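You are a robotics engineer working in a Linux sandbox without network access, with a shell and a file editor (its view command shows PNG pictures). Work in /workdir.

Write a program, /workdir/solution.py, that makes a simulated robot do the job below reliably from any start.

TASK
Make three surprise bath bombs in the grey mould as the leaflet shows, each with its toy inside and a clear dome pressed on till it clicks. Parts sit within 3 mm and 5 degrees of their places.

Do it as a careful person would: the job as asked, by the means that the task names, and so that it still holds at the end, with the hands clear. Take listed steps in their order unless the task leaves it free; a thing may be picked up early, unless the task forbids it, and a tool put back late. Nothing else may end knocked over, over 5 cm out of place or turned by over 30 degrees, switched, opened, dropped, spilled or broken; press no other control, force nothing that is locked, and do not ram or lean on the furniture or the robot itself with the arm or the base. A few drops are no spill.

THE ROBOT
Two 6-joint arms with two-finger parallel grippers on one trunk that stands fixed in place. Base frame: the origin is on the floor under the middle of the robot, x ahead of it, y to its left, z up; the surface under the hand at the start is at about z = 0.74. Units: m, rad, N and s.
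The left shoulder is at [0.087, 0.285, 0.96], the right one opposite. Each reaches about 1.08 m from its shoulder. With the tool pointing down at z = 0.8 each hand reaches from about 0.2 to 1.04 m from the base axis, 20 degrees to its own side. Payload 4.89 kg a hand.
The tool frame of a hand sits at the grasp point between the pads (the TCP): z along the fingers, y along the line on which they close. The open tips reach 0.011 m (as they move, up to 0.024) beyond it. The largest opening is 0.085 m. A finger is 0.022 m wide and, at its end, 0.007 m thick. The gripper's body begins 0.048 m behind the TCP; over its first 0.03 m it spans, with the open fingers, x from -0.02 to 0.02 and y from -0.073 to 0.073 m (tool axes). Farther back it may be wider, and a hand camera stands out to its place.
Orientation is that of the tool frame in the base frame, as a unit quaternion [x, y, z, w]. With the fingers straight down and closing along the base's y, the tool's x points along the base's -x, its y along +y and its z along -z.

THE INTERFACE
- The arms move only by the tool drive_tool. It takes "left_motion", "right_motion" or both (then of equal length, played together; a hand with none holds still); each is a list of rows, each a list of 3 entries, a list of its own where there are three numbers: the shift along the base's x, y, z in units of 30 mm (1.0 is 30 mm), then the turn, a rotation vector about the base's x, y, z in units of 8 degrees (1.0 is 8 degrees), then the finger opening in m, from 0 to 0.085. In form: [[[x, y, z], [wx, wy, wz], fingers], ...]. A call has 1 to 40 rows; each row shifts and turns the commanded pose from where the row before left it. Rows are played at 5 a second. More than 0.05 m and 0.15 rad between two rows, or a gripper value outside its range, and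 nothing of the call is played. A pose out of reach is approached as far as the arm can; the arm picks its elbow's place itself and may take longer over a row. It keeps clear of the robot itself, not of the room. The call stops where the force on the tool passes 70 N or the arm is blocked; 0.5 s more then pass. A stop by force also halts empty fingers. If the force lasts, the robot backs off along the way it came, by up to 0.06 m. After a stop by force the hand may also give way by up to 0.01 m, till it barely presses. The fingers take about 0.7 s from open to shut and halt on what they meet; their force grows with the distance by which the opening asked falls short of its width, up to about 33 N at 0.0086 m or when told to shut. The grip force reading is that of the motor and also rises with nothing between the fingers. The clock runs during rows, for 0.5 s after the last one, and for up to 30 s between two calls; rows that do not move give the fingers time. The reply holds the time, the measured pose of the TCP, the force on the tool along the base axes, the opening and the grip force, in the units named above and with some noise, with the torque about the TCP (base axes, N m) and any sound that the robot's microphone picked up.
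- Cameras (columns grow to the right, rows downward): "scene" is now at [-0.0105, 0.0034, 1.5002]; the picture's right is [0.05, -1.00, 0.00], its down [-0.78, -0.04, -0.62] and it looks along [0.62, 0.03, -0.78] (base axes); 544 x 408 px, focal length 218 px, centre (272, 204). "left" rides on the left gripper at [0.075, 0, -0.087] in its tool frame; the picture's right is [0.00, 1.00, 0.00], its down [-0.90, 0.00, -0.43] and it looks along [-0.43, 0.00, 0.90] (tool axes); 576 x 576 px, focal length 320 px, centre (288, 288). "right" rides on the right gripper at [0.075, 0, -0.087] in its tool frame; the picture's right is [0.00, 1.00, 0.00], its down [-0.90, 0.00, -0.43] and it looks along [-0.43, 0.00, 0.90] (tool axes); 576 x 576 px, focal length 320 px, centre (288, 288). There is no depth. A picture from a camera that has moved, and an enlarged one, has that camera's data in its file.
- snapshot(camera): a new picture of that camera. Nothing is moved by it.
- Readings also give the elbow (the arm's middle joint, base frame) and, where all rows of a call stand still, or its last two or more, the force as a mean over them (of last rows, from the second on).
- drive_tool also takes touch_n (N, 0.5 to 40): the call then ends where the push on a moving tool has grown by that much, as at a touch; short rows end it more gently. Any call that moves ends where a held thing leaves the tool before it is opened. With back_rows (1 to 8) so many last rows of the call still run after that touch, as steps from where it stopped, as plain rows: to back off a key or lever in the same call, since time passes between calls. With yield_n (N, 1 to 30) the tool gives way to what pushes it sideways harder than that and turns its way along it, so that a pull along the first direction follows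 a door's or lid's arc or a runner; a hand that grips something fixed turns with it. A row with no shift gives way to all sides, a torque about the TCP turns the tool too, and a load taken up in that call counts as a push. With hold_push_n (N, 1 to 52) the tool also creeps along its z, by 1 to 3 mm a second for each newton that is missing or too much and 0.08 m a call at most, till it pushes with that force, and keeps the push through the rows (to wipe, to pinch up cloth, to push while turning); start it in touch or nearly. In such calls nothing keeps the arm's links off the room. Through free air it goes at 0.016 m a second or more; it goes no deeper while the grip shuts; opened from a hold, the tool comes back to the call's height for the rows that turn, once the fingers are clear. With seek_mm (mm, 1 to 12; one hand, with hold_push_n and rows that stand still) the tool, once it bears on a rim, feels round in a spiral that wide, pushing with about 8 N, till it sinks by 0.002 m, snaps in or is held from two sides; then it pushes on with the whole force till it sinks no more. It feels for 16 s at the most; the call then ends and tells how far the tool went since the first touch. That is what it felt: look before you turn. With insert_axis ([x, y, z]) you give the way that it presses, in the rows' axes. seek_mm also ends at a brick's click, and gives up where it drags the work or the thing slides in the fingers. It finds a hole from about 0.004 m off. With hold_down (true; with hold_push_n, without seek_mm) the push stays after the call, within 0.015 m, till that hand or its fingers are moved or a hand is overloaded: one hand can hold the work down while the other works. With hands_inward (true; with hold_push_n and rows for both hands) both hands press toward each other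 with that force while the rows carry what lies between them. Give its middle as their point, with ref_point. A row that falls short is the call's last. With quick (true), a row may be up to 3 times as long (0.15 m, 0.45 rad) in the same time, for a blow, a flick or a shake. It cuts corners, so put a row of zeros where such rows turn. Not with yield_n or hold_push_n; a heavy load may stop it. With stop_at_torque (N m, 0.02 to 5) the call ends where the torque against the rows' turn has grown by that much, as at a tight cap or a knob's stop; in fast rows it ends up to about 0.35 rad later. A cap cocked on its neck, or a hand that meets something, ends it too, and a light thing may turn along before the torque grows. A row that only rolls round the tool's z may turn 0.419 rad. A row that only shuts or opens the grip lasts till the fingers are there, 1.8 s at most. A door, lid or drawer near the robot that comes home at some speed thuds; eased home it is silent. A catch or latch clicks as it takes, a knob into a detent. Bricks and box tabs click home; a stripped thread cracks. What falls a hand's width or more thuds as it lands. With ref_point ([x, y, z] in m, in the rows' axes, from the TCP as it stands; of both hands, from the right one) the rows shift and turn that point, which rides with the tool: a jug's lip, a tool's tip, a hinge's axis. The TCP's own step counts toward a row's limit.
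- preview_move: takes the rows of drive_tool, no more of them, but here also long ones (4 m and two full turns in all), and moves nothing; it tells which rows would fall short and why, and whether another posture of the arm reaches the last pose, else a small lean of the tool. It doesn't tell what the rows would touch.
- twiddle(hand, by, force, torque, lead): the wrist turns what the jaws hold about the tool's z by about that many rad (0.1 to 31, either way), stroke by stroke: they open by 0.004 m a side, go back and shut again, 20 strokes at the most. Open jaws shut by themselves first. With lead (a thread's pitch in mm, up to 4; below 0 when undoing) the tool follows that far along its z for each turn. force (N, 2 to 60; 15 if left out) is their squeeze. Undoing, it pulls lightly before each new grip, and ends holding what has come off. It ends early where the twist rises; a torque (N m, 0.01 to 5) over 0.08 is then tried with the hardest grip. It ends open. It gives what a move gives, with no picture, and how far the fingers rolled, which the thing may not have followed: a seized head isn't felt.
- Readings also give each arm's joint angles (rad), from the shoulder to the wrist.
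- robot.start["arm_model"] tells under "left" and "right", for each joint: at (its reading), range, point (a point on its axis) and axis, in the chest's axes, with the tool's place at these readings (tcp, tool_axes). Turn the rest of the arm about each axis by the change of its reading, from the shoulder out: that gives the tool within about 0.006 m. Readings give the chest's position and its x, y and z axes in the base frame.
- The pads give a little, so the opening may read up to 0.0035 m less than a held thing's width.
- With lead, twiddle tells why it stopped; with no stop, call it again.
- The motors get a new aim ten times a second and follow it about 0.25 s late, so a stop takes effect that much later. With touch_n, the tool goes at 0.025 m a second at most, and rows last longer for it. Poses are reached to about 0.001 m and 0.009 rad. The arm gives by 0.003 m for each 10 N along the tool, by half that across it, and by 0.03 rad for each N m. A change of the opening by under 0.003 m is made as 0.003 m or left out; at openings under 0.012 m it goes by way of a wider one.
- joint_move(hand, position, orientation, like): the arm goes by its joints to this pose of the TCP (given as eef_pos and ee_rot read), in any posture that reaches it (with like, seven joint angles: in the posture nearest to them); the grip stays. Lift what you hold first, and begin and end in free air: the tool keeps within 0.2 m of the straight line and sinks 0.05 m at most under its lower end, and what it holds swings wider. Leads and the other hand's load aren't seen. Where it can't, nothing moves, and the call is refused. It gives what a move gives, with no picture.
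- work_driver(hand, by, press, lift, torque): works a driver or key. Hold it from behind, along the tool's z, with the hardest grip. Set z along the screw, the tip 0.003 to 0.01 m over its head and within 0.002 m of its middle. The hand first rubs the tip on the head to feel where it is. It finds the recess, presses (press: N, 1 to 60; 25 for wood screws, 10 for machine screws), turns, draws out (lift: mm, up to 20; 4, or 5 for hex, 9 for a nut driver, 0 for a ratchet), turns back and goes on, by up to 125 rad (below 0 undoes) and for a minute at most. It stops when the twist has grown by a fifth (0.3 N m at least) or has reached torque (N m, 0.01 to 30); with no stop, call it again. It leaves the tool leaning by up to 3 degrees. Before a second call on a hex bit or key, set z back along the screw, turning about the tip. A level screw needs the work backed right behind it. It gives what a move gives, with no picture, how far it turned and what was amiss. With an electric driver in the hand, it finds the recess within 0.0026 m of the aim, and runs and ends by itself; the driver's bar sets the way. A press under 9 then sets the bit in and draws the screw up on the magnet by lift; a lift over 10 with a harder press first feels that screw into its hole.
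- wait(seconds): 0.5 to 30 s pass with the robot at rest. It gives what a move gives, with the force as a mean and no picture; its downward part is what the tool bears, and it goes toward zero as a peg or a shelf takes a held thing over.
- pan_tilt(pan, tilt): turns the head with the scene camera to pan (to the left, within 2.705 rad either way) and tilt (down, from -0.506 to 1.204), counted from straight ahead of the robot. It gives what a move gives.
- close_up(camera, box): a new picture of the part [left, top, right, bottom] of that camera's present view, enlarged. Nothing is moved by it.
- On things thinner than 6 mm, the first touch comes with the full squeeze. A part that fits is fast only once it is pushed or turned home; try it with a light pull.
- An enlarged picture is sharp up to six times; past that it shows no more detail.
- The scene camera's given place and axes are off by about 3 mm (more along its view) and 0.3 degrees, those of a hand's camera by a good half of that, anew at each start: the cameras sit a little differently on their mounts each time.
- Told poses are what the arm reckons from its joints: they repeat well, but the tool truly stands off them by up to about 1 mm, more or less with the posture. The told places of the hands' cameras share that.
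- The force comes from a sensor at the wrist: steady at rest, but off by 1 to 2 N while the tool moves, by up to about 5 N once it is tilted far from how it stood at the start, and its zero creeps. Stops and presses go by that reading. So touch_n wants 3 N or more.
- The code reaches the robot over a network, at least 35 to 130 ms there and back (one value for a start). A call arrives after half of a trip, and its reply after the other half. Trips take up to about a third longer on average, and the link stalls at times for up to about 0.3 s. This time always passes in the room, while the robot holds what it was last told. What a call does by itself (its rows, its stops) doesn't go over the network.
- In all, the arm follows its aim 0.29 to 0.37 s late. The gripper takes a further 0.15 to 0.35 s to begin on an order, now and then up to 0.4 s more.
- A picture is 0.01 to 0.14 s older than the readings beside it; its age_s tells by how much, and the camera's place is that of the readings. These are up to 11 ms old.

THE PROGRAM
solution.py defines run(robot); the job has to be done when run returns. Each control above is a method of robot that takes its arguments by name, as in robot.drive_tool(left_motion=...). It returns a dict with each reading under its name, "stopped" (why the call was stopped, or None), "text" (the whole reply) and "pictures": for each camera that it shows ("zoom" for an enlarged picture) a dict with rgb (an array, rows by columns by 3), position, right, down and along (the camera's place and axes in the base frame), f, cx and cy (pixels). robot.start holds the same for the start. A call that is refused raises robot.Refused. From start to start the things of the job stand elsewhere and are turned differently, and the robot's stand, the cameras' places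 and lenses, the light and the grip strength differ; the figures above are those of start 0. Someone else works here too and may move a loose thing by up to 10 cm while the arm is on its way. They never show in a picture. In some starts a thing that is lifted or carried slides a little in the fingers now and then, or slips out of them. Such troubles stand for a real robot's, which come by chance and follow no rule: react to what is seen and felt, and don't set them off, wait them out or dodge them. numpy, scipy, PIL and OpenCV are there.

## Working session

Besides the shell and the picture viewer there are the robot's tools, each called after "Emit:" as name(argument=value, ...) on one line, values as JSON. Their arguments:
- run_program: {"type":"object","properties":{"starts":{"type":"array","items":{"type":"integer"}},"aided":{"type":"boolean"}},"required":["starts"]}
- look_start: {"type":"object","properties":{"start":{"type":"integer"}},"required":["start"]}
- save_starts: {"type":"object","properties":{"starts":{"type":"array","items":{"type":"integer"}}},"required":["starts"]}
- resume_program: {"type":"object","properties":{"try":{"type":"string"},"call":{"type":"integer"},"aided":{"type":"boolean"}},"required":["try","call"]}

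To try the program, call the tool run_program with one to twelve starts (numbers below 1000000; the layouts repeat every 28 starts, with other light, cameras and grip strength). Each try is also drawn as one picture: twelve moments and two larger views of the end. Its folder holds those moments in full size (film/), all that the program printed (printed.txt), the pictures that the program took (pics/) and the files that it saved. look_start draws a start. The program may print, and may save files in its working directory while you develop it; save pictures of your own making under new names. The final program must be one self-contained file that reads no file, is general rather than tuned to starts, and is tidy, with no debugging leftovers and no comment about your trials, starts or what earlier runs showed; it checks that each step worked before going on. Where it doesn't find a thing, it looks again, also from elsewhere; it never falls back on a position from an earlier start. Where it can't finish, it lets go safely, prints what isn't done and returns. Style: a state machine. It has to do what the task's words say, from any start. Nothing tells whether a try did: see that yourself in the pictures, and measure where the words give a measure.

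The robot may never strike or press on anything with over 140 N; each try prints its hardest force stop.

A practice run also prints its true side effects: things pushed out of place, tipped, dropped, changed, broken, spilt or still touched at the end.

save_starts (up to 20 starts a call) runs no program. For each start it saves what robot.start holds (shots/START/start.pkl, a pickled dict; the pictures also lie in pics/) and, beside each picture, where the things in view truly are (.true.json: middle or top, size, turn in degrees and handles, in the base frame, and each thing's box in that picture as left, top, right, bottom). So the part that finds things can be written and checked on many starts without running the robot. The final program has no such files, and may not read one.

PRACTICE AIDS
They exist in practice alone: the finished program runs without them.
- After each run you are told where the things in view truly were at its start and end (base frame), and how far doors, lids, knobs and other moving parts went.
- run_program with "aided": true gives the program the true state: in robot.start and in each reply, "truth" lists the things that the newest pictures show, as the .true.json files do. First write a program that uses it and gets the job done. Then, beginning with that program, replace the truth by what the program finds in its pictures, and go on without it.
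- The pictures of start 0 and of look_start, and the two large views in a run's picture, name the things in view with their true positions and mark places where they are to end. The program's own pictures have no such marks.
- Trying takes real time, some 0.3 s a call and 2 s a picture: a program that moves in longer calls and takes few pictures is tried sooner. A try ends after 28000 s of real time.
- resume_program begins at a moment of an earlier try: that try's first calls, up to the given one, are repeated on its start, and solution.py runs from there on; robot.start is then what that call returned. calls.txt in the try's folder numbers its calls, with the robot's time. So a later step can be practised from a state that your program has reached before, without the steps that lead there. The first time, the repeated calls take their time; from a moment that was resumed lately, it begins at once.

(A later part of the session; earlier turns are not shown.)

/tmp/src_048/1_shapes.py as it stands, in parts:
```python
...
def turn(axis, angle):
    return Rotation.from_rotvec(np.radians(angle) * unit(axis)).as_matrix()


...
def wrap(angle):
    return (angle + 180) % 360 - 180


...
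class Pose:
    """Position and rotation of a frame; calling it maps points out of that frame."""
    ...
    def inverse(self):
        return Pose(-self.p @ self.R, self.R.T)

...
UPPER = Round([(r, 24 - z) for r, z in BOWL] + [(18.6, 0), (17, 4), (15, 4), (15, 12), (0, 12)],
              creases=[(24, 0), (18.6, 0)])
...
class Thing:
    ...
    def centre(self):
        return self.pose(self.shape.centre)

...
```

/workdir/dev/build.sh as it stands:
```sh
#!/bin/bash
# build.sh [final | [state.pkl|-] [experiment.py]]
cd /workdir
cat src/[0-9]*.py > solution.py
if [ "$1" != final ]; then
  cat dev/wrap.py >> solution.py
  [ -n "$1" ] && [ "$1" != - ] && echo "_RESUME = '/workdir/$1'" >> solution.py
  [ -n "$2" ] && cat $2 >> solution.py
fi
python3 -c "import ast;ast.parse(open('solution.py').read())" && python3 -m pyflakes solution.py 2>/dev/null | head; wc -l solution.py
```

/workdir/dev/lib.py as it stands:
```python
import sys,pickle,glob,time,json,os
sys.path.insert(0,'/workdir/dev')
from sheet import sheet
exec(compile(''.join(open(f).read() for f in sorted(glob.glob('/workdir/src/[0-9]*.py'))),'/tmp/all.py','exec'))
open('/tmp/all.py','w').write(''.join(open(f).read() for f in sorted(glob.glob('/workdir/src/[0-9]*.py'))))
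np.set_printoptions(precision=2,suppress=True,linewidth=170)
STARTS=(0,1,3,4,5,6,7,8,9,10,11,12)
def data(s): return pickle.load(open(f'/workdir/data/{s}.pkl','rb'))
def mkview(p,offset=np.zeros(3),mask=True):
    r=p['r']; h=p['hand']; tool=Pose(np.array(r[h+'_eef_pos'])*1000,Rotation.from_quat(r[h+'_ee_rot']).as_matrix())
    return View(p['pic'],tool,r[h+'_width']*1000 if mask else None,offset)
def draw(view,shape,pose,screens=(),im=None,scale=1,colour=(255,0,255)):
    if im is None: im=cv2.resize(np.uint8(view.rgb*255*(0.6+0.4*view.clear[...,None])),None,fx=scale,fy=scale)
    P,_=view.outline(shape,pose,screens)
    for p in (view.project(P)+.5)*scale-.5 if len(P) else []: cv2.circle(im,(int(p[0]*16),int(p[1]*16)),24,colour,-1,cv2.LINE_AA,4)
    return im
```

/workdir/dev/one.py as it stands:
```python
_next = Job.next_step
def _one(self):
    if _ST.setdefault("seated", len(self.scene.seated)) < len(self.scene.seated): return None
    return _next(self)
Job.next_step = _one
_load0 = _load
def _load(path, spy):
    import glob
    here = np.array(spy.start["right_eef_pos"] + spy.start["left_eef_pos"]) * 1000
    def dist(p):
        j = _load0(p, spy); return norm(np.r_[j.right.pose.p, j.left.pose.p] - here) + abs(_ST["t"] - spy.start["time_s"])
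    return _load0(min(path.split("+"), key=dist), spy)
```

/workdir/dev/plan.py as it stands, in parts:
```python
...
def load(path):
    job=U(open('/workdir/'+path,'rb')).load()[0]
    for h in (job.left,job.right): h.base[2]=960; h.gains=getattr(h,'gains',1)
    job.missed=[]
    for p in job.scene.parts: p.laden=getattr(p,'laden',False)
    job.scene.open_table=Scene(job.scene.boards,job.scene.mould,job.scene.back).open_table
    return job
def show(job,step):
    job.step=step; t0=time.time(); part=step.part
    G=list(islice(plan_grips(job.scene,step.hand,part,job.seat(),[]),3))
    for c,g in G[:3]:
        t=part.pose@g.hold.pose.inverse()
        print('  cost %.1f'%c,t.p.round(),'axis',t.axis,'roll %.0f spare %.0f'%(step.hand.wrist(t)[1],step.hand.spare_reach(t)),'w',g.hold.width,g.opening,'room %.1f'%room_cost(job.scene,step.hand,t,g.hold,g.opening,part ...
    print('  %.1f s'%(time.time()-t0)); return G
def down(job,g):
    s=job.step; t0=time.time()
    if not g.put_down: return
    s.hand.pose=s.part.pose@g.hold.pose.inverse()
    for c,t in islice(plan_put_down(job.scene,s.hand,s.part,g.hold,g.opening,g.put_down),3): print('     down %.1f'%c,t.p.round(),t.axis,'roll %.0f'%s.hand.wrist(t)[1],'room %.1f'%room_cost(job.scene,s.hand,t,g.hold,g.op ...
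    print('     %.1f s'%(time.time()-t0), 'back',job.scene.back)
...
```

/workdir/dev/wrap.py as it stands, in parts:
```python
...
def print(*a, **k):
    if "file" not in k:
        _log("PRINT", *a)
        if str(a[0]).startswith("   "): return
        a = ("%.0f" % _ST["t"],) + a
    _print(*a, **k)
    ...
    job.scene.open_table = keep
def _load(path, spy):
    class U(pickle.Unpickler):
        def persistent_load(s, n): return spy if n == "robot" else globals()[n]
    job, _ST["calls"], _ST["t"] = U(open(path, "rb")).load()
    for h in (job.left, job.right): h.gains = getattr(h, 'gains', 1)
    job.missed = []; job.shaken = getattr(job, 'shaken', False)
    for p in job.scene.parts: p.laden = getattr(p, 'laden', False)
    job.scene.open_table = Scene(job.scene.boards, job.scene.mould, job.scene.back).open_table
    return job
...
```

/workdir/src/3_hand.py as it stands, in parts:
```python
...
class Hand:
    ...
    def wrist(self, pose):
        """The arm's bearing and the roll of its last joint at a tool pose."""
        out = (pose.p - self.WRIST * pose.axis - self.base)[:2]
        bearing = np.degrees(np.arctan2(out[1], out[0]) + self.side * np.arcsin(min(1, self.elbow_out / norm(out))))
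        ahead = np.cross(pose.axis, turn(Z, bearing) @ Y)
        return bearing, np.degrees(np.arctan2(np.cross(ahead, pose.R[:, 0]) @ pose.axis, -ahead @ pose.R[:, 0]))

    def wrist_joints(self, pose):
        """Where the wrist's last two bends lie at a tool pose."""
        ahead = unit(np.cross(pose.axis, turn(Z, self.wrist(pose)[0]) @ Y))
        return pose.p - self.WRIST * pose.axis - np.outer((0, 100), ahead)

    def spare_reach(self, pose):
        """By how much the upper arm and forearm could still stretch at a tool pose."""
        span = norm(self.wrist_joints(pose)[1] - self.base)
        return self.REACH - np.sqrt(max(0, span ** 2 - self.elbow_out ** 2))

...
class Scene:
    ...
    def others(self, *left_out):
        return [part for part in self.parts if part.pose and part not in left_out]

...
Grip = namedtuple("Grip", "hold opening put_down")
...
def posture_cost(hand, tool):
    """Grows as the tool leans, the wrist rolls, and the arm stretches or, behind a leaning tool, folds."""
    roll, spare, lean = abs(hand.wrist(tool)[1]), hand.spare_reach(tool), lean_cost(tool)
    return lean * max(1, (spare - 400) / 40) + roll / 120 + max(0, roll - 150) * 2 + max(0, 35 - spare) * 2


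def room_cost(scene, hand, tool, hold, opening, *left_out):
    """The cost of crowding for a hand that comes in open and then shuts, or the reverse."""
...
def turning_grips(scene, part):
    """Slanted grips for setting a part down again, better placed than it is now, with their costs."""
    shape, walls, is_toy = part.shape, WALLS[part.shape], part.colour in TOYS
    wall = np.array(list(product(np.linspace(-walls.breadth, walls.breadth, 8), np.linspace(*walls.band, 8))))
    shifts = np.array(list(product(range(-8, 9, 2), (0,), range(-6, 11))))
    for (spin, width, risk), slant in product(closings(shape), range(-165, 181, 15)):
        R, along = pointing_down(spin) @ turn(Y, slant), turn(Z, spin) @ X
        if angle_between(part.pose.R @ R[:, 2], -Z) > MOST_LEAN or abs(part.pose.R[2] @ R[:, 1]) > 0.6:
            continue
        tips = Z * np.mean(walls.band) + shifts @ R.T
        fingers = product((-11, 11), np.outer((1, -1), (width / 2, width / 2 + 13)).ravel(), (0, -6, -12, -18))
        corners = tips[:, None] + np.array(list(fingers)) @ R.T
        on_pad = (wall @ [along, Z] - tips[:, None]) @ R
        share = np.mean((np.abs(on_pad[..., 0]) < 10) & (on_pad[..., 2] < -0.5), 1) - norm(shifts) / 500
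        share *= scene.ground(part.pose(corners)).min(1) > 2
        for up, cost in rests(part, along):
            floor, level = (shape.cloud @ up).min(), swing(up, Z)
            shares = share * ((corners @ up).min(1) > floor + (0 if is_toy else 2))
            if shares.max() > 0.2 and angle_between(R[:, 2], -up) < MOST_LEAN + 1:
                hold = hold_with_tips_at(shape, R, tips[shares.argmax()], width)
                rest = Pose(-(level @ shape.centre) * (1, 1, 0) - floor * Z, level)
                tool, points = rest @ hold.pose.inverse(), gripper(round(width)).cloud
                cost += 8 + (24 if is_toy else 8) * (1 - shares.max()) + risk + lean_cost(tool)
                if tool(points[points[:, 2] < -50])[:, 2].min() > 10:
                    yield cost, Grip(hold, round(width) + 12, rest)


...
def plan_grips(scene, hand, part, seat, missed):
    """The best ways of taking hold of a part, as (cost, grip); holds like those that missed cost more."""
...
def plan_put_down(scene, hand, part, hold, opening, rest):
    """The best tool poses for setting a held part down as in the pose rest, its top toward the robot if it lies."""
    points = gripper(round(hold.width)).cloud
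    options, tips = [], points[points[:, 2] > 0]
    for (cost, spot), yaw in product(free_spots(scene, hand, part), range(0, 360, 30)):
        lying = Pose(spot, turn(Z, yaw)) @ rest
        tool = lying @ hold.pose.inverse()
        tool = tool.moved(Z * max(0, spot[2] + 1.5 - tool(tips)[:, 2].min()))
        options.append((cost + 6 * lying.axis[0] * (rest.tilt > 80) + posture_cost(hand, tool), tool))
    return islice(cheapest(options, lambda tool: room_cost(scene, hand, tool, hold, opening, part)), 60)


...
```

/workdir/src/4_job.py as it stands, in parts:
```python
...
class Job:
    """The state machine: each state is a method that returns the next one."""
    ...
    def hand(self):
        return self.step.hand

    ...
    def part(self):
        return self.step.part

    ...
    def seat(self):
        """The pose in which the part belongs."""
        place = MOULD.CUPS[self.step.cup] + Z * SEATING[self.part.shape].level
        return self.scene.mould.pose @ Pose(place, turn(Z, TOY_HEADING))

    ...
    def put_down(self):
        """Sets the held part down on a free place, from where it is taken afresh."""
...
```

Emit:
resume_program(try="045_start118", call=543, aided=true)

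```text
start 118: the program ran to its end; ended at 1227 s after 69 calls; force stops 0; side effects: none; picture: runs/049_start118/film.png
truly, at the start (base frame, m): three cup mould middle [0.64, 0.09, 0.749], turned -90.0 degrees; lower shell middle [0.531, 0.304, 0.761], turned 117.0 degrees; tiny toy duck middle [0.645, -0.055, 0.752], turned 90.0 degrees; upper shell middle [0.665, 0.385, 0.759], turned -90.0 degrees; lower shell middle [0.511, 0.486, 0.758], turned 70.0 degrees; tiny toy fish middle [0.561, -0.097, 0.758], turned 4.0 degrees; upper shell middle [0.676, 0.256, 0.759], turned -173.0 degrees; lower shell middle [0.525, 0.217, 0.754], turned 143.0 degrees; tiny toy frog middle [0.738, -0.28, 0.749], turned 102.0 degrees; upper shell middle [0.612, 0.451, 0.759], turned -106.0 degrees; mould dome middle [0.67, -0.152, 0.773], turned 55.0 degrees; mould dome middle [0.542, -0.157, 0.773], turned 179.0 degrees; mould dome middle [0.65, -0.299, 0.773], turned -89.0 degrees; toy and dome board middle [0.609, -0.212, 0.744], turned -89.0 degrees; shell board middle [0.62, 0.385, 0.744], turned -90.0 degrees; leaflet middle [0.832, 0.09, 0.873], turned -90.0 degrees
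truly, at the end (base frame, m): three cup mould middle [0.64, 0.09, 0.749], turned -90.0 degrees; lower shell middle [0.646, 0.171, 0.761], turned 103.0 degrees; upper shell middle [0.645, 0.171, 0.783], turned -122.0 degrees; lower shell middle [0.646, 0.091, 0.761], turned 51.0 degrees; upper shell middle [0.645, 0.091, 0.783], turned -85.0 degrees; lower shell middle [0.646, 0.011, 0.761], turned 128.0 degrees; upper shell middle [0.646, 0.012, 0.783], turned -145.0 degrees; mould dome middle [0.646, 0.01, 0.778], turned -48.0 degrees; mould dome middle [0.646, 0.17, 0.777], turned -161.0 degrees; mould dome middle [0.646, 0.09, 0.777], turned -57.0 degrees; leaflet middle [0.832, 0.09, 0.873], turned -90.0 degrees; toy and dome board middle [0.609, -0.212, 0.744], turned -89.0 degrees; strip and cover board middle [0.67, -0.172, 0.558], turned -90.0 degrees; measuring jug middle [0.815, -0.325, 0.812], turned -90.0 degrees; shell board middle [0.62, 0.385, 0.744], turned -90.0 degrees
truly, parts that move: lamp head turns from 0 (shut) to 45 (open) degrees: 0.2 at the start, 0.2 to 0.2 on the way, 0.2 at the end
1226 VERDICT BAD [('T', None)] | BAD [('T', None)] | BAD [('T', None), ('D', (np.float64(1.2603470409813875e-10), 778, 0, 42.0, 'e'))]
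```

Emit:
resume_program(try="045_start114", call=317, aided=true)

```text
start 114: the program ran to its end; ended at 1245 s after 287 calls; force stops 0; side effects: none; picture: runs/050_start114/film.png
truly, at the start (base frame, m): three cup mould middle [0.543, -0.018, 0.749], turned -84.0 degrees; lower shell middle [0.476, 0.187, 0.761], turned -90.0 degrees; tiny toy duck middle [0.625, -0.321, 0.752], turned 3.0 degrees; upper shell middle [0.578, 0.29, 0.759], turned 122.0 degrees; lower shell middle [0.534, 0.373, 0.761], turned 38.0 degrees; upper shell middle [0.561, 0.184, 0.759], turned -172.0 degrees; lower shell middle [0.495, 0.294, 0.761], turned -76.0 degrees; upper shell middle [0.426, 0.128, 0.752], turned -42.0 degrees; mould dome middle [0.526, -0.207, 0.773], turned 95.0 degrees; mould dome middle [0.554, -0.406, 0.773], turned -86.0 degrees; leaflet middle [0.732, -0.01, 0.873], turned -90.0 degrees; measuring jug middle [0.715, -0.425, 0.812], turned -90.0 degrees; kitchen scale tare button middle [0.667, 0.39, 0.759], slid to -0.0 (shut 0.0, open 0.002); shell board middle [0.498, 0.286, 0.744], turned -90.0 degrees; lamp head middle [0.954, -0.43, 1.025], turned to 0.2 degrees (shut 0.0, open 45.0); toy and dome board middle [0.508, -0.321, 0.744], turned -86.0 degrees
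truly, at the end (base frame, m): three cup mould middle [0.543, -0.018, 0.749], turned -84.0 degrees; lower shell middle [0.541, 0.063, 0.761], turned -96.0 degrees; tiny toy duck middle [0.54, 0.061, 0.77], turned -114.0 degrees; upper shell middle [0.555, 0.287, 0.759], turned -153.0 degrees; lower shell middle [0.549, -0.018, 0.761], turned 0.0 degrees; upper shell middle [0.549, -0.018, 0.783], turned 177.0 degrees; lower shell middle [0.557, -0.096, 0.761], turned -115.0 degrees; tiny toy frog middle [0.557, -0.096, 0.77], turned -114.0 degrees; upper shell middle [0.426, 0.128, 0.752], turned -42.0 degrees; mould dome middle [0.526, -0.207, 0.773], turned 95.0 degrees; mould dome middle [0.466, -0.305, 0.773], turned 165.0 degrees; mould dome middle [0.554, -0.406, 0.773], turned -86.0 degrees; leaflet middle [0.732, -0.01, 0.873], turned -90.0 degrees; shell board middle [0.498, 0.286, 0.744], turned -90.0 degrees; toy and dome board middle [0.508, -0.321, 0.744], turned -86.0 degrees; measuring jug middle [0.715, -0.425, 0.812], turned -90.0 degrees
truly, parts that move: kitchen scale tare button slides from 0 (shut) to 2 (open) mm: -0 at the start, -0 to -0 on the way, -0 at the end; lamp head turns from 0 (shut) to 45 (open) degrees: 0.2 at the start, 0.2 to 0.2 on the way, 0.2 at the end
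657 white upper shell: what was seen is not the part
673 white upper shell: what was seen is not the part
796 white upper shell: what was seen is not the part
1198 white upper shell: it slipped out
1244 VERDICT duck 1.3mm +0+0 | BAD [('U', None), ('D', None)] | fish 0.4mm -1+0 | BAD [('D', None)] | frog 1.0mm +0+0 | BAD [('U', None), ('D', None)]
```

```bash
cd /workdir; cut -c1-190 runs/049_start118/log.txt | head -70; echo; cut -c1-170 runs/050_start114/log.txt | grep -v "drive\|APPROACH" | head -90
```

```text
1080 #543 LOCATE dome for the green cup w 59.6
1080 #543 SEARCH dome for the green cup w 59.6
1096 #550    fit f001 Round [643.5 -58.2 792.3] t179.7 y-39.0 s0.79 err [-0.4 -0.1  1.8] true t180 y-45.0
1096 #550 APPROACH dome for the green cup w 85.1
1110 #554    fit f002 Round [643.  -59.9 792.3] t179.7 y-31.1 s0.72 err [-1.  -1.8  1.8] true t180 y-45.0
1110 #554 GRASP dome for the green cup w 85.1
1110 #554    tool [637.9 -64.7 780.3] lean 45 roll 23 open 67 width 55 room 0.0 turning
1121 #559 PUT_DOWN dome for the green cup w 54.5
1129 #562    drive [ 629.5 -205.4  788.7] F [0.2, 0.7, -1.4] w 54.5  
1132 #563    drive [ 629.5 -205.9  785.2] F [0.7, 0.9, -0.9] w 54.5 stopped in row 10 (right hand): the force on the tool changed by as much as was asked; the commanded pose now  
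1135 #565 LOCATE dome for the green cup w 67.2
1145 #570    fit f003 Round [ 642.3 -208.4  774.9] t89.2 y-11.1 s0.76 err [0.2 0.4 0.3] true t89 y-73.0
1145 #570 APPROACH dome for the green cup w 85.1
1156 #574    fit f004 Round [ 642.8 -209.   775. ] t89.2 y-11.1 s0.78 err [ 0.6 -0.2  0.3] true t89 y-73.0
1156 #574 GRASP dome for the green cup w 85.1
1156 #574    tool [ 620.2 -216.6  783.9] lean 29 roll 13 open 67 width 55 room 0.0 turning
1166 #579 PUT_DOWN dome for the green cup w 53.6
1174 #582    drive [ 623.6 -206.6  786.5] F [0.0, 0.9, -0.6] w 53.6  
1177 #583    drive [ 623.6 -205.3  779.7] F [0.2, 1.1, 2.2] w 53.6  
1181 #585 LOCATE dome for the green cup w 67.2
1190 #590    fit f005 Round [ 624.1 -204.9  748.6] t0.4 y3.9 s0.92 err [-0.1  0.   1.1] true t0 y-76.0
1190 #590 APPROACH dome for the green cup w 85.1
1194 #594    fit f006 Round [ 623.9 -205.3  747.5] t0.0 y3.9 s0.88 err [-0.1 -0.3  0. ] true t0 y-76.0
1194 #594 GRASP dome for the green cup w 85.1
1194 #594    tool [ 623.9 -205.3  779.5] lean 0 roll -4 open 69 width 55 room 0.0 
1204 #599 AIM dome for the green cup w 54.1
1209 #601    fit f007 Mould [640.2  90.  740. ] t0.0 y-89.8 s0.90 err [ 0.2  0.  -0.2] true t0 y-90.0
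1209 #601    fit f008 Mould [640.2  90.  740. ] t0.0 y-89.8 s0.90 err [ 0.2  0.  -0.2] true t0 y-90.0
1209 #602    fit f009 Round [672.9  26.  813.9] t0.9 y29.5 s0.99 err [ 1.  -0.4  0.4] true t1 y-49.0
1209 #602    fit f010 Round [673.   26.  813.8] t0.8 y29.9 s0.99 err [ 1.  -0.3  0.3] true t1 y-49.0
1209 #602    fit f011 Round [646.7  11.3 771.5] t0.0 y-120.3 s0.89 err [ 0.7 -0.7  0.5] true t0 y-145.0
1209 #602 SET_IN dome for the green cup w 54.1
1209 #602    goal [646.   10.6 784.5] aside [0.3 1.3] lean 0.7 held [-0.3 -0.6 31.8] planned [ 0.   0.  31.9]
1215 #604    drive [646.4  11.8 791.9] F [-0.6, 0.1, -0.4] w 55.7  
1219 #605    drive [645.9  10.7 784.7] F [-0.1, 0.2, 2.0] w 55.7  
1222 #607 CHECK dome for the green cup w 66.7
1226 #610    fit f012 Mould [640.   90.5 740. ] t0.0 y-89.9 s0.86 err [ 0.   0.5 -0.2] true t0 y-90.0
1226 #610    fit f013 Mould [640.   90.5 740. ] t0.0 y-89.9 s0.86 err [ 0.   0.5 -0.2] true t0 y-90.0
1226 #611    fit f014 Round [646.2  10.4 754. ] t0.5 y-119.9 s0.94 err [0.3 0.2 1.5] true t0 y-48.0
1226 #611    off [ 0.1 -0.2  1.3] -0.0 0.5 cam [0.4 0.5 3. ] [('lower', 761, 0), ('upper', 783, 0), ('mould', 778, 0)]
1226 #612 PRINT VERDICT BAD [('T', None)] | BAD [('T', None)] | BAD [('T', None), ('D', (np.float64(1.2603470409813875e-10), 778, 0, 42.0, 'e'))]

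 642 #317 LOCATE white upper shell w 53.2
 642 #317 SEARCH white upper shell w 53.2
 657 #324    fit f001 Round [514.7  84.1 736.8] t25.9 y4.6 s0.52 err [ 88.7 -49.1  -4.4] true t0 y-42.0
 657 #324 PRINT white upper shell: what was seen is not the part
 657 #324 RECOVER white upper shell w 85.2
 657 #324 LOCATE white upper shell w 85.2
 657 #324 SEARCH white upper shell w 85.2
 673 #330    fit f002 Round [ 520.7 -122.3  742.1] t37.0 y2.2 s0.40 err [ -87.1 -150.5   -0.3] true t180 y7.0
 673 #330 PRINT white upper shell: what was seen is not the part
 673 #330 RECOVER white upper shell w 85.2
 673 #330 LOCATE white upper shell w 85.2
 673 #330 SEARCH white upper shell w 85.2
 688 #336    fit f003 Round [615.1  27.1 763.9] t179.6 y117.5 s0.81 err [ 0.2 -0.9 -0.1] true t180 y7.0
 688 #336 REVIEW white upper shell w 85.2
 695 #337 LOCATE duck w 85.2
 704 #341    fit f004 Toy [536.8  65.3 759.1] t6.9 y-113.0 s0.79 err [ 0.6  0.1 -0.5] true t0 y-111.0
 713 #345    fit f005 Toy [537.   65.2 759.1] t6.9 y-113.0 s0.71 err [ 0.8 -0.  -0.5] true t0 y-111.0
 713 #345 GRASP duck w 85.2
 713 #345    tool [532.2  64.4 799.5] lean 7 roll 32 open 26 width 14 room 17.2 
 726 #350 AIM duck w 14.4
 728 #352    fit f006 Mould [542.8 -19.1 740. ] t0.0 y-84.1 s0.99 err [-0.2 -1.1 -0.3] true t0 y-84.0
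 728 #352    fit f007 Mould [542.8 -19.1 740. ] t0.0 y-84.1 s0.99 err [-0.2 -1.1 -0.3] true t0 y-84.0
 728 #353    fit f008 Toy [554.2  88.6 813.9] t3.4 y-112.4 s0.94 err [ 0.3 -0.8 -0.6] true t4 y-112.0
 728 #353    fit f009 Toy [554.4  89.4 813.1] t1.9 y-113.4 s0.92 err [ 0.5 -0.3 -1.4] true t4 y-112.0
 728 #353    fit f010 Round [540.7  62.1 747.5] t0.0 y-113.7 s0.98 err [-0.3 -0.9  0.3] true t0 y-96.0
 728 #353 SET_IN duck w 14.4
 728 #353    goal [539.5  60.2 800.7] aside [0.2 0.7] lean 2.0 held [ 0.1 -0.6 41.3] planned [ 0.   0.  40.8]
 741 #358 CHECK duck w 26.4
 746 #361    fit f011 Mould [542.8 -18.9 740. ] t0.0 y-84.2 s1.00 err [-0.2 -0.9 -0.3] true t0 y-84.0
 746 #361    fit f012 Mould [542.8 -18.9 740. ] t0.0 y-84.2 s1.00 err [-0.2 -0.9 -0.3] true t0 y-84.0
 746 #362    fit f013 Toy [540.1  60.1 759.5] t0.6 y-113.9 s0.99 err [ 0.1 -0.8 -0. ] true t0 y-114.0
 746 #362    off [-0.5 -1.1  0. ] 0.3 0.6 cam [-0.8 -0.  -2. ] [('lower', 761, 0), ('tiny ', 770, 0)]
 746 #362 LOCATE fish w 85.2
 753 #366    fit f014 Toy [549.2 -17.7 758.1] t1.3 y-115.1 s0.96 err [ 0.2 -0.5 -1.4] true t0 y-115.0
 753 #366    off [ 0.4  0.8 -1.4] -1.0 1.3 cam [-0.8 -0.  -2. ] [('lower', 761, 0), ('tiny ', 770, 0)]
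 753 #366 LOCATE frog w 85.2
 760 #370    fit f015 Toy [556.2 -96.8 759.2] t0.1 y-114.1 s0.96 err [-0.8 -0.8 -0.3] true t0 y-114.0
 760 #370    off [-0.6  1.1 -0.4] 0.1 0.1 cam [-0.8 -0.  -2. ] [('lower', 761, 0), ('tiny ', 770, 0)]
 769 #371 LOCATE white upper shell w 85.2
 779 #375    fit f016 Round [647.9 -71.6 766.1] t89.1 y1.9 s0.49 err [ 32.7 -87.6  14.3] true t180 y7.0
 779 #375 LOCATE white upper shell w 85.2
 779 #375 SEARCH white upper shell w 85.2
 796 #381    fit f017 Round [ 527.1 -122.7  740.9] t25.6 y-2.0 s0.44 err [ -83.1 -148.8   -0.2] true t180 y7.0
 796 #381 PRINT white upper shell: what was seen is not the part
 796 #381 RECOVER white upper shell w 85.2
 796 #381 LOCATE white upper shell w 85.2
 796 #381 SEARCH white upper shell w 85.2
 812 #387    fit f018 Round [615.2  27.  764.1] t179.7 y107.4 s0.81 err [ 0.2 -1.   0.1] true t180 y7.0
 812 #387 REVIEW white upper shell w 85.2
 818 #388 LOCATE duck w 85.2
 828 #392    fit f019 Toy [539.8  60.5 758.7] t0.8 y-114.0 s0.98 err [-0.1 -0.4 -0.8] true t0 y-114.0
 828 #392    off [-0.7 -0.7 -0.8] 0.2 0.8 cam [-0.8 -0.  -2. ] [('lower', 761, 0), ('tiny ', 770, 0)]
 828 #392 LOCATE fish w 85.2
 834 #396    fit f020 Toy [549.2 -17.6 758.1] t1.1 y-115.2 s0.95 err [ 0.2 -0.4 -1.4] true t0 y-115.0
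 834 #396    off [ 0.4  0.9 -1.4] -1.0 1.1 cam [-0.8 -0.  -2. ] [('lower', 761, 0), ('tiny ', 770, 0)]
 834 #396 LOCATE frog w 85.2
 841 #400    fit f021 Toy [556.5 -96.9 759.3] t0.0 y-114.1 s0.96 err [-0.5 -0.9 -0.2] true t0 y-114.0
 841 #400    off [-0.4  1.  -0.2] 0.1 0.0 cam [-0.8 -0.  -2. ] [('lower', 761, 0), ('tiny ', 770, 0)]
 849 #401 LOCATE white upper shell w 85.2
 858 #405    fit f022 Round [615.2  26.9 763.9] t179.6 y120.4 s0.81 err [ 0.3 -1.1 -0.1] true t180 y7.0
 864 #409    fit f023 Round [614.8  27.4 763.9] t179.6 y120.4 s0.89 err [-0.1 -0.6 -0.1] true t180 y7.0
 864 #409 GRASP white upper shell w 85.2
 864 #409    tool [614.8  27.4 774.6] lean 0 roll 25 open 60 width 48 room 0.0 turning
 876 #414 PUT_DOWN white upper shell w 47.6
 891 #420 LOCATE white upper shell w 60.8
 900 #425    fit f024 Round [494.3 269.6 771.4] t179.6 y139.4 s0.80 err [ 1.4 -0.4  0.4] true t180 y7.0
 909 #429    fit f025 Round [494.  269.8 771.4] t179.6 y140.4 s0.89 err [ 1.1 -0.2  0.4] true t180 y7.0
 909 #429 GRASP white upper shell w 85.2
 909 #429    tool [494.  269.9 782.1] lean 0 roll 2 open 60 width 48 room 0.0 turning
 920 #434 PUT_DOWN white upper shell w 47.6
 932 #440 LOCATE white upper shell w 59.6
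 941 #445    fit f026 Round [493.6 299.2 771.3] t179.4 y137.5 s0.83 err [ 0.7 -0.8  0.3] true t180 y18.0
 947 #449    fit f027 Round [493.5 299.4 771.3] t179.4 y138.3 s0.89 err [ 0.6 -0.6  0.3] true t180 y18.0
 947 #449 GRASP white upper shell w 85.2
 947 #449    tool [493.4 299.4 782. ] lean 1 roll -0 open 60 width 48 room 0.0 turning
 959 #454 PUT_DOWN white upper shell w 46.4
 971 #460 LOCATE white upper shell w 59.6
 979 #465    fit f028 Round [493.6 269.9 771.3] t179.5 y142.0 s0.82 err [ 0.7 -1.2  0.3] true t180 y0.0
 986 #469    fit f029 Round [493.6 270.1 771.3] t179.5 y142.5 s0.88 err [ 0.7 -0.9  0.3] true t180 y0.0
 986 #469 GRASP white upper shell w 85.2
 986 #469    tool [493.5 270.1 782. ] lean 0 roll 4 open 60 width 48 room 0.0 turning
 998 #474 PUT_DOWN white upper shell w 48.0
1010 #480 LOCATE white upper shell w 60.0
1018 #485    fit f030 Round [493.6 300.  771.2] t179.5 y151.8 s0.81 err [ 0.7 -1.   0.2] true t180 y8.0
1024 #489    fit f031 Round [493.3 300.1 771.2] t179.5 y152.1 s0.89 err [ 0.4 -0.9  0.2] true t180 y8.0
1024 #489 GRASP white upper shell w 85.2
1024 #489    tool [493.2 300.1 781.9] lean 1 roll -2 open 60 width 48 room 0.0 turning
1036 #494 PUT_DOWN white upper shell w 47.6
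1048 #500 LOCATE white upper shell w 60.0
1057 #505    fit f032 Round [494.  268.8 771.5] t179.6 y136.3 s0.82 err [ 1.  -1.2  0.5] true t180 y6.0
```

```bash
cd /workdir; cat dev/plan.py; ls runs/050_start114/*.pkl | head -30
```

```text
# offline: load a state, set a part's pose from the log and list the grips
from lib import *
import lib
class U(pickle.Unpickler):
    def persistent_load(s, n): return None if n == "robot" else getattr(lib,n)
def load(path):
    job=U(open('/workdir/'+path,'rb')).load()[0]
    for h in (job.left,job.right): h.base[2]=960; h.gains=getattr(h,'gains',1)
    job.missed=[]
    for p in job.scene.parts: p.laden=getattr(p,'laden',False)
    job.scene.open_table=Scene(job.scene.boards,job.scene.mould,job.scene.back).open_table
    return job
def show(job,step):
    job.step=step; t0=time.time(); part=step.part
    G=list(islice(plan_grips(job.scene,step.hand,part,job.seat(),[]),3))
    for c,g in G[:3]:
        t=part.pose@g.hold.pose.inverse()
        print('  cost %.1f'%c,t.p.round(),'axis',t.axis,'roll %.0f spare %.0f'%(step.hand.wrist(t)[1],step.hand.spare_reach(t)),'w',g.hold.width,g.opening,'room %.1f'%room_cost(job.scene,step.hand,t,g.hold,g.opening,part),'down tilt %.0f'%g.put_down.tilt if g.put_down else '')
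    print('  %.1f s'%(time.time()-t0)); return G
def down(job,g):
    s=job.step; t0=time.time()
    if not g.put_down: return
    s.hand.pose=s.part.pose@g.hold.pose.inverse()
    for c,t in islice(plan_put_down(job.scene,s.hand,s.part,g.hold,g.opening,g.put_down),3): print('     down %.1f'%c,t.p.round(),t.axis,'roll %.0f'%s.hand.wrist(t)[1],'room %.1f'%room_cost(job.scene,s.hand,t,g.hold,g.opening,s.part))
    print('     %.1f s'%(time.time()-t0), 'back',job.scene.back)
if __name__=='__main__':
    job=load('runs/024_start6/state_225.pkl'); G=show(job,job.steps[5]); down(job,G[0][1])
    job=load('runs/028_start37/state_290.pkl'); G=show(job,job.steps[7]); down(job,G[0][1])
    job=load('runs/028_start40/state_345.pkl'); G=show(job,job.steps[8]); down(job,G[0][1])
    for k,z,t in ((8,771.5,180),(9,775,90),(9,798.5,180)):
        s=job.steps[k]; s.part.pose=Pose((660,s.hand.side*250-100,z),turn(X,t)); G=show(job,s); down(job,G[0][1])
runs/050_start114/state_317.pkl
runs/050_start114/state_324.pkl
runs/050_start114/state_330.pkl
runs/050_start114/state_336.pkl
runs/050_start114/state_362.pkl
runs/050_start114/state_366.pkl
runs/050_start114/state_370.pkl
runs/050_start114/state_381.pkl
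runs/050_start114/state_387.pkl
runs/050_start114/state_392.pkl
runs/050_start114/state_396.pkl
runs/050_start114/state_400.pkl
runs/050_start114/state_420.pkl
runs/050_start114/state_440.pkl
runs/050_start114/state_460.pkl
runs/050_start114/state_480.pkl
runs/050_start114/state_500.pkl
runs/050_start114/state_520.pkl
runs/050_start114/state_540.pkl
runs/050_start114/state_560.pkl
runs/050_start114/state_577.pkl
```

```bash
cd /workdir/dev; cat > t_flip.py <<'E'
from plan import *
job=load('runs/050_start114/state_440.pkl'); s=job.steps[6]; job.step=s
print(job.scene.back,[ (p.name,p.centre.round()) for p in job.scene.others() if p not in job.scene.seated])
for x,y in ((493.6,299.2),(560,299),(620,299),(540,200),(600,400),(680,250)):
    s.part.pose=Pose((x,y,771.4),turn(X,180)); print(x,y)
    G=list(turning_grips(job.scene,s.part)); 
    R=[]
    for c,g in G:
        t=s.part.pose@g.hold.pose.inverse()
        R.append((c+posture_cost(s.hand,t)+room_cost(job.scene,s.hand,t,g.hold,g.opening,s.part),c,posture_cost(s.hand,t),room_cost(job.scene,s.hand,t,g.hold,g.opening,s.part),g.put_down.tilt,t.axis,s.hand.wrist(t)[1],s.hand.spare_reach(t), s.hand.wrist_joints(t)[:,2]))
    R.sort(key=lambda r:r[0])
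    print(len(G))
    for r in R[:3]: print('  ',*[np.round(v,1) for v in r])
    for r in [r for r in R if r[4]<100][:3]: print('  *',*[np.round(v,1) for v in r])
    show(job,s)
E
python3 t_flip.py
```

```text
Traceback (most recent call last):
  File "/workdir/dev/t_flip.py", line 2, in <module>
    job=load('runs/050_start114/state_440.pkl'); s=job.steps[6]; job.step=s
  File "/workdir/dev/plan.py", line 7, in load
    job=U(open('/workdir/'+path,'rb')).load()[0]
        ~~~~~~~~~~~~~~~~~~~~~~~~~~~~~~~~~~~^^
AttributeError: 'Job' object has no attribute '_one'
```

```bash
cd /workdir/dev; sed -i 's/^class U(pickle.Unpickler):/lib.Job._one=lib.Job.g=lib.Job.next_step\nclass U(pickle.Unpickler):/' plan.py; python3 t_flip.py
```

```text
633.0 [('white upper shell', array([493., 300., 759.])), ('yellow upper shell', array([563., 182., 760.])), ('purple upper shell', array([429., 130., 752.])), ('dome for the pink cup', array([ 463., -307.,  773.])), ('dome for the blue cup', array([ 551., -408.,  774.])), ('dome for the green cup', array([ 523., -208.,  773.]))]
493.6 299.2
216
   38.1 38.1 0.0 0.0 179.8 [ 0. -0. -1.] -1.9 484.3 [1024.1 1024.1]
   38.2 38.1 0.1 0.0 179.8 [ 0. -0. -1.] 13.1 484.3 [1024.1 1024.1]
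   38.2 38.1 0.1 0.0 179.8 [ 0. -0. -1.] -16.9 484.3 [1024.1 1024.1]
  * 78.0 18.3 29.2 30.5 58.0 [ 0.9  0.  -0.5] -1.9 602.6 [894.  807.5]
  * 264.5 18.3 25.1 221.1 58.0 [ 0.8  0.2 -0.5] 13.4 573.3 [894.  809.8]
  * 271.8 18.3 32.4 221.1 58.0 [ 0.8 -0.2 -0.5] -19.1 623.9 [894.  812.2]
  cost 38.1 [494. 299. 782.] axis [ 0. -0. -1.] roll -2 spare 484 w 48 60 room 0.0 down tilt 180
  cost 38.2 [494. 299. 782.] axis [ 0. -0. -1.] roll 13 spare 484 w 48 60 room 0.0 down tilt 180
  cost 38.2 [494. 299. 782.] axis [ 0. -0. -1.] roll -17 spare 484 w 48 60 room 0.0 down tilt 180
  3.2 s
560 299
216
   38.1 38.1 0.0 0.0 179.8 [ 0. -0. -1.] -1.6 418.4 [1024.1 1024.1]
   38.2 38.1 0.1 0.0 179.8 [ 0. -0. -1.] 13.4 418.4 [1024.1 1024.1]
   38.2 38.1 0.1 0.0 179.8 [ 0. -0. -1.] -16.6 418.4 [1024.1 1024.1]
  * 399.4 18.3 6.9 374.2 58.0 [ 0.  -0.9 -0.5] -135.0 407.4 [894.  955.2]
  * 399.5 18.3 7.0 374.2 58.0 [-0.2 -0.8 -0.5] -147.5 340.1 [894.  967.1]
  * 401.5 18.3 6.4 376.8 58.0 [ 0.4  0.8 -0.5] 76.2 427.5 [894.  873.3]
  cost 38.1 [560. 299. 782.] axis [ 0. -0. -1.] roll -2 spare 418 w 48 60 room 0.0 down tilt 180
  cost 38.2 [560. 299. 782.] axis [ 0. -0. -1.] roll 13 spare 418 w 48 60 room 0.0 down tilt 180
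  cost 38.2 [560. 299. 782.] axis [ 0. -0. -1.] roll -17 spare 418 w 48 60 room 0.0 down tilt 180
  3.1 s
620 299
216
   38.2 38.1 0.1 0.0 179.8 [ 0. -0. -1.] 13.6 358.7 [1024.1 1024.1]
   38.3 38.1 0.2 0.0 179.8 [ 0. -0. -1.] 28.6 358.7 [1024.1 1024.1]
   38.5 38.1 0.4 0.0 179.8 [ 0. -0. -1.] 43.6 358.7 [1024.1 1024.1]
  * 405.7 18.3 6.7 380.7 58.0 [ 0.2 -0.8 -0.5] -110.5 420.5 [894.  924.4]
  * 405.9 18.3 6.9 380.7 58.0 [ 0.  -0.9 -0.5] -131.3 349.4 [894.  951.2]
  * 411.7 18.3 11.6 381.8 58.0 [ 0.4 -0.8 -0.5] -82.1 475.5 [894.  882.1]
  cost 38.2 [620. 299. 782.] axis [ 0. -0. -1.] roll 14 spare 359 w 48 60 room 0.0 down tilt 180
  cost 38.3 [620. 299. 782.] axis [ 0. -0. -1.] roll 29 spare 359 w 48 60 room 0.0 down tilt 180
  cost 38.5 [620. 299. 782.] axis [ 0. -0. -1.] roll 44 spare 359 w 48 60 room 0.0 down tilt 180
  3.1 s
540 200
216
   40.7 38.1 0.3 2.3 179.8 [ 0. -0. -1.] -35.2 404.5 [1024.1 1024.1]
   40.7 38.1 0.2 2.5 179.8 [ 0. -0. -1.] -20.2 404.5 [1024.1 1024.1]
   41.0 38.5 0.6 2.0 179.8 [-0.2  0.2 -1. ] -30.4 336.3 [1014.4 1036.7]
  * 421.4 18.3 21.7 381.4 58.0 [ 0.4 -0.8 -0.5] -64.8 547.1 [894.  857.1]
  * 422.3 18.3 20.5 383.4 58.0 [ 0.8 -0.2 -0.5] -4.6 542.3 [894.  807.7]
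  * 423.1 18.3 22.4 382.4 58.0 [ 0.8 -0.4 -0.5] -19.3 554.1 [894.  812.3]
  cost 40.7 [540. 200. 782.] axis [ 0. -0. -1.] roll -35 spare 404 w 48 60 room 2.3 down tilt 180
  cost 40.7 [540. 200. 782.] axis [ 0. -0. -1.] roll -20 spare 404 w 48 60 room 2.5 down tilt 180
  cost 41.0 [543. 197. 781.] axis [-0.18  0.18 -0.97] roll -30 spare 336 w 48 60 room 2.0 down tilt 180
  3.5 s
600 400
216
   38.1 38.1 0.0 0.0 179.8 [ 0. -0. -1.] 2.7 391.9 [1024.1 1024.1]
   38.2 38.1 0.1 0.0 179.8 [ 0. -0. -1.] -12.3 391.9 [1024.1 1024.1]
   38.2 38.1 0.1 0.0 179.8 [ 0. -0. -1.] 17.7 391.9 [1024.1 1024.1]
  * 412.3 18.3 18.1 375.9 58.0 [ 0.6 -0.6 -0.5] -77.6 521.4 [894.  875.5]
  * 413.0 18.3 11.2 383.4 58.0 [ 0.4 -0.8 -0.5] -106.8 471.9 [894. 919.]
  * 417.8 18.3 6.2 393.3 58.0 [ 0.4  0.8 -0.5] 53.6 428.4 [894.  842.6]
  cost 38.1 [600. 400. 782.] axis [ 0. -0. -1.] roll 3 spare 392 w 48 60 room 0.0 down tilt 180
  cost 38.2 [600. 400. 782.] axis [ 0. -0. -1.] roll -12 spare 392 w 48 60 room 0.0 down tilt 180
  cost 38.2 [600. 400. 782.] axis [ 0. -0. -1.] roll 18 spare 392 w 48 60 room 0.0 down tilt 180
  3.0 s
680 250
216
   38.4 38.1 0.3 0.0 179.8 [ 0. -0. -1.] -41.8 287.5 [1024.1 1024.1]
   38.7 38.1 0.6 0.0 179.8 [ 0. -0. -1.] -71.8 287.5 [1024.1 1024.1]
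   38.7 38.1 0.7 0.0 179.8 [ 0. -0. -1.] 78.2 287.5 [1024.1 1024.1]
  * 402.6 18.3 6.3 377.9 58.0 [ 0.4 -0.8 -0.5] -66.3 409.0 [894.  859.2]
  * 422.4 18.3 6.1 398.0 58.0 [ 0.6 -0.6 -0.5] -41.0 428.4 [894.  828.6]
  * 438.6 18.3 6.0 414.4 58.0 [ 0.8 -0.4 -0.5] -22.9 439.2 [894.  814.2]
  cost 38.4 [680. 250. 782.] axis [ 0. -0. -1.] roll -42 spare 288 w 48 60 room 0.0 down tilt 180
  cost 38.7 [680. 250. 782.] axis [ 0. -0. -1.] roll -72 spare 288 w 48 60 room 0.0 down tilt 180
  cost 38.7 [680. 250. 782.] axis [ 0. -0. -1.] roll 78 spare 288 w 48 60 room 0.0 down tilt 180
  2.1 s
```

```bash
cd /workdir; python3 - <<'E'
import sys; sys.path.insert(0,'dev'); from sub import sub
sub('3_hand.py',
("""                if tool(points[points[:, 2] < -50])[:, 2].min() > 10:
                    yield cost, Grip(hold, round(width) + 12, rest)
""","""                room = tool(points[points[:, 2] < -50])[:, 2].min()
                if room > (-22 if shape is UPPER else 10):      # to turn that over, it is let go a little high
                    yield cost + 6 * (room < 10), Grip(hold, round(width) + 12, rest)
"""),
("""    options, tips = [], points[points[:, 2] > 0]
""","""    options, margins = [], np.where(points[:, 2] > -50, 1.5, 6)
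"""),
("""spot[2] + 1.5 - tool(tips)[:, 2].min()))""","""spot[2] - (tool(points)[:, 2] - margins).min()))"""))
E
cat dev/lib.py; dev/build.sh; cd dev; cat >> t_flip.py <<'E'
    g=next(plan_grips(job.scene,s.hand,s.part,job.seat(),[]))[1]; down(job,g)
E
python3 t_flip.py | grep -v "^   [0-9]"
```

```text
import sys,pickle,glob,time,json,os
sys.path.insert(0,'/workdir/dev')
from sheet import sheet
exec(compile(''.join(open(f).read() for f in sorted(glob.glob('/workdir/src/[0-9]*.py'))),'/tmp/all.py','exec'))
open('/tmp/all.py','w').write(''.join(open(f).read() for f in sorted(glob.glob('/workdir/src/[0-9]*.py'))))
np.set_printoptions(precision=2,suppress=True,linewidth=170)
STARTS=(0,1,3,4,5,6,7,8,9,10,11,12)
def data(s): return pickle.load(open(f'/workdir/data/{s}.pkl','rb'))
def mkview(p,offset=np.zeros(3),mask=True):
    r=p['r']; h=p['hand']; tool=Pose(np.array(r[h+'_eef_pos'])*1000,Rotation.from_quat(r[h+'_ee_rot']).as_matrix())
    return View(p['pic'],tool,r[h+'_width']*1000 if mask else None,offset)
def draw(view,shape,pose,screens=(),im=None,scale=1,colour=(255,0,255)):
    if im is None: im=cv2.resize(np.uint8(view.rgb*255*(0.6+0.4*view.clear[...,None])),None,fx=scale,fy=scale)
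    P,_=view.outline(shape,pose,screens)
    for p in (view.project(P)+.5)*scale-.5 if len(P) else []: cv2.circle(im,(int(p[0]*16),int(p[1]*16)),24,colour,-1,cv2.LINE_AA,4)
    return im
1839 solution.py
633.0 [('white upper shell', array([493., 300., 759.])), ('yellow upper shell', array([563., 182., 760.])), ('purple upper shell', array([429., 130., 752.])), ('dome for the pink cup', array([ 463., -307.,  773.])), ('dome for the blue cup', array([ 551., -408.,  774.])), ('dome for the green cup', array([ 523., -208.,  773.]))]
493.6 299.2
264
  * 30.1 24.3 5.8 0.0 58.0 [-0.9 -0.  -0.5] -0.6 218.6 [894.  980.6]
  * 30.1 24.3 5.8 0.0 58.0 [-0.8 -0.2 -0.5] 4.4 234.8 [894.  980.4]
  * 30.1 24.3 5.8 0.0 58.0 [-0.7 -0.4 -0.5] 9.5 262.0 [894.  979.4]
  cost 30.1 [504. 299. 773.] axis [-0.87 -0.   -0.5 ] roll -1 spare 219 w 48 60 room 0.0 down tilt 58
  cost 30.1 [504. 302. 773.] axis [-0.84 -0.22 -0.5 ] roll 4 spare 235 w 48 60 room 0.0 down tilt 58
  cost 30.1 [503. 304. 773.] axis [-0.75 -0.43 -0.5 ] roll 10 spare 262 w 48 60 room 0.0 down tilt 58
  1.9 s
     down 7.3 [544. 255. 802.] [ 0.44  0.76 -0.47] roll 85 room 0.0
     down 7.7 [493. 223. 802.] [-0.    0.88 -0.47] roll 141 room 0.0
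     down 7.7 [464. 195. 802.] [ 0.44  0.76 -0.47] roll 108 room 0.0
     0.4 s back 633.0
560 299
264
  * 30.3 24.3 6.0 0.0 58.0 [-0.2 -0.8 -0.5] 32.5 340.1 [894.  967.1]
  * 30.4 24.3 6.1 0.0 58.0 [ 0.  -0.9 -0.5] 45.0 407.4 [894.  955.2]
  * 30.9 24.3 6.6 0.0 58.0 [ 0.4  0.8 -0.5] -103.8 427.5 [894.  873.3]
  cost 30.3 [563. 309. 773.] axis [-0.22 -0.84 -0.5 ] roll 32 spare 340 w 48 60 room 0.0 down tilt 58
  cost 30.4 [560. 310. 773.] axis [ 0.   -0.87 -0.5 ] roll 45 spare 407 w 48 60 room 0.0 down tilt 58
  cost 30.9 [555. 290. 773.] axis [ 0.43  0.75 -0.5 ] roll -104 spare 427 w 48 60 room 0.0 down tilt 58
  1.9 s
     down 7.3 [509. 253. 802.] [ 0.23  0.85 -0.47] roll 118 room 0.0
     down 7.5 [497. 287. 802.] [-0.23 -0.85 -0.47] roll -150 room 0.0
     down 7.6 [517. 287. 802.] [-0.23 -0.85 -0.47] roll -149 room 0.0
     0.4 s back 633.0
620 299
264
  * 33.4 24.3 6.0 3.1 58.0 [-0.2 -0.8 -0.5] 34.6 281.1 [894.  965.3]
  * 37.0 24.3 6.2 6.6 58.0 [ 0.  -0.9 -0.5] 48.7 349.4 [894.  951.2]
  * 37.2 24.3 6.3 6.6 58.0 [ 0.2 -0.8 -0.5] 69.5 420.5 [894.  924.4]
  cost 33.4 [623. 309. 773.] axis [-0.22 -0.84 -0.5 ] roll 35 spare 281 w 48 60 room 3.1 down tilt 58
  cost 37.0 [620. 310. 773.] axis [ 0.   -0.87 -0.5 ] roll 49 spare 349 w 48 60 room 6.6 down tilt 58
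  cost 37.2 [617. 309. 773.] axis [ 0.22 -0.84 -0.5 ] roll 69 spare 420 w 48 60 room 6.6 down tilt 58
  2.1 s
     down 7.3 [509. 283. 802.] [ 0.23  0.85 -0.47] roll 113 room 0.0
     down 7.3 [509. 253. 802.] [ 0.23  0.85 -0.47] roll 118 room 0.0
     down 7.4 [529. 283. 802.] [ 0.23  0.85 -0.47] roll 111 room 0.0
     0.6 s back 633.0
540 200
264
  * 53.7 24.3 22.1 7.2 58.0 [ 0.4 -0.8 -0.5] 115.2 547.1 [894.  857.1]
  * 56.4 24.3 23.5 8.6 58.0 [ 0.6 -0.6 -0.5] 141.5 555.3 [894.  826.2]
  * 59.4 24.3 5.9 29.2 58.0 [-0.4  0.7 -0.5] -19.9 171.7 [894.  975.4]
  cost 40.7 [540. 200. 782.] axis [ 0. -0. -1.] roll -35 spare 404 w 48 60 room 2.3 down tilt 180
  cost 40.7 [540. 200. 782.] axis [ 0. -0. -1.] roll -20 spare 404 w 48 60 room 2.5 down tilt 180
  cost 41.0 [543. 197. 781.] axis [-0.18  0.18 -0.97] roll -30 spare 336 w 48 60 room 2.0 down tilt 180
  2.7 s
     down 0.2 [493. 270. 782.] [ 0. -0. -1.] roll -13 room 0.0
     down 0.3 [493. 300. 782.] [ 0. -0. -1.] roll 13 room 0.0
     down 0.3 [493. 270. 782.] [ 0. -0. -1.] roll 17 room 0.0
     0.4 s back 633.0
600 400
264
  * 44.4 24.3 18.3 1.7 58.0 [ 0.6 -0.6 -0.5] 102.4 521.4 [894.  875.5]
  * 44.5 24.3 11.0 9.2 58.0 [ 0.4 -0.8 -0.5] 73.2 471.9 [894. 919.]
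  * 46.5 24.3 5.9 16.2 58.0 [-0.4 -0.8 -0.5] 18.5 218.3 [894.  976.2]
  cost 38.1 [600. 400. 782.] axis [ 0. -0. -1.] roll 3 spare 392 w 48 60 room 0.0 down tilt 180
  cost 38.2 [600. 400. 782.] axis [ 0. -0. -1.] roll -12 spare 392 w 48 60 room 0.0 down tilt 180
  cost 38.2 [600. 400. 782.] axis [ 0. -0. -1.] roll 18 spare 392 w 48 60 room 0.0 down tilt 180
  1.8 s
     down 0.2 [493. 270. 782.] [-0. -0. -1.] roll -13 room 0.0
     down 0.2 [493. 300. 782.] [ 0. -0. -1.] roll 13 room 0.0
     down 0.3 [493. 270. 782.] [ 0. -0. -1.] roll 17 room 0.0
     0.4 s back 633.0
680 250
264
  * 32.6 24.3 6.2 2.1 58.0 [ 0.  -0.9 -0.5] 58.3 301.4 [894.  939.5]
  * 32.9 24.3 6.5 2.1 58.0 [ 0.2 -0.8 -0.5] 83.7 367.7 [894.  903.4]
  * 33.1 24.3 6.7 2.1 58.0 [ 0.4 -0.8 -0.5] 113.7 409.0 [894.  859.2]
  cost 32.6 [680. 261. 773.] axis [ 0.   -0.87 -0.5 ] roll 58 spare 301 w 48 60 room 2.1 down tilt 58
  cost 32.9 [677. 260. 773.] axis [ 0.22 -0.84 -0.5 ] roll 84 spare 368 w 48 60 room 2.1 down tilt 58
  cost 33.1 [675. 259. 773.] axis [ 0.43 -0.75 -0.5 ] roll 114 spare 409 w 48 60 room 2.1 down tilt 58
  1.9 s
     down 7.3 [544. 285. 802.] [ 0.44  0.76 -0.47] roll 78 room 0.0
     down 7.3 [544. 255. 802.] [ 0.44  0.76 -0.47] roll 85 room 0.0
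     down 7.4 [493. 283. 802.] [ 0.    0.88 -0.47] roll 135 room 0.0
     0.4 s back 633.0
```

```bash
cd /workdir; python3 - <<'E'
import sys; sys.path.insert(0,'dev'); from sub import sub
sub('/workdir/dev/wrap.py',("""def _load(path, spy):
""","""def _load(path, spy):
    Job._one = Job.g = Job.next_step
"""))
E
dev/build.sh runs/050_start114/state_440.pkl+/workdir/runs/045_start117/state_164.pkl+/workdir/runs/045_start115/state_258.pkl+/workdir/runs/037_start84/state_293.pkl dev/one.py
```

```text
1853 solution.py
```

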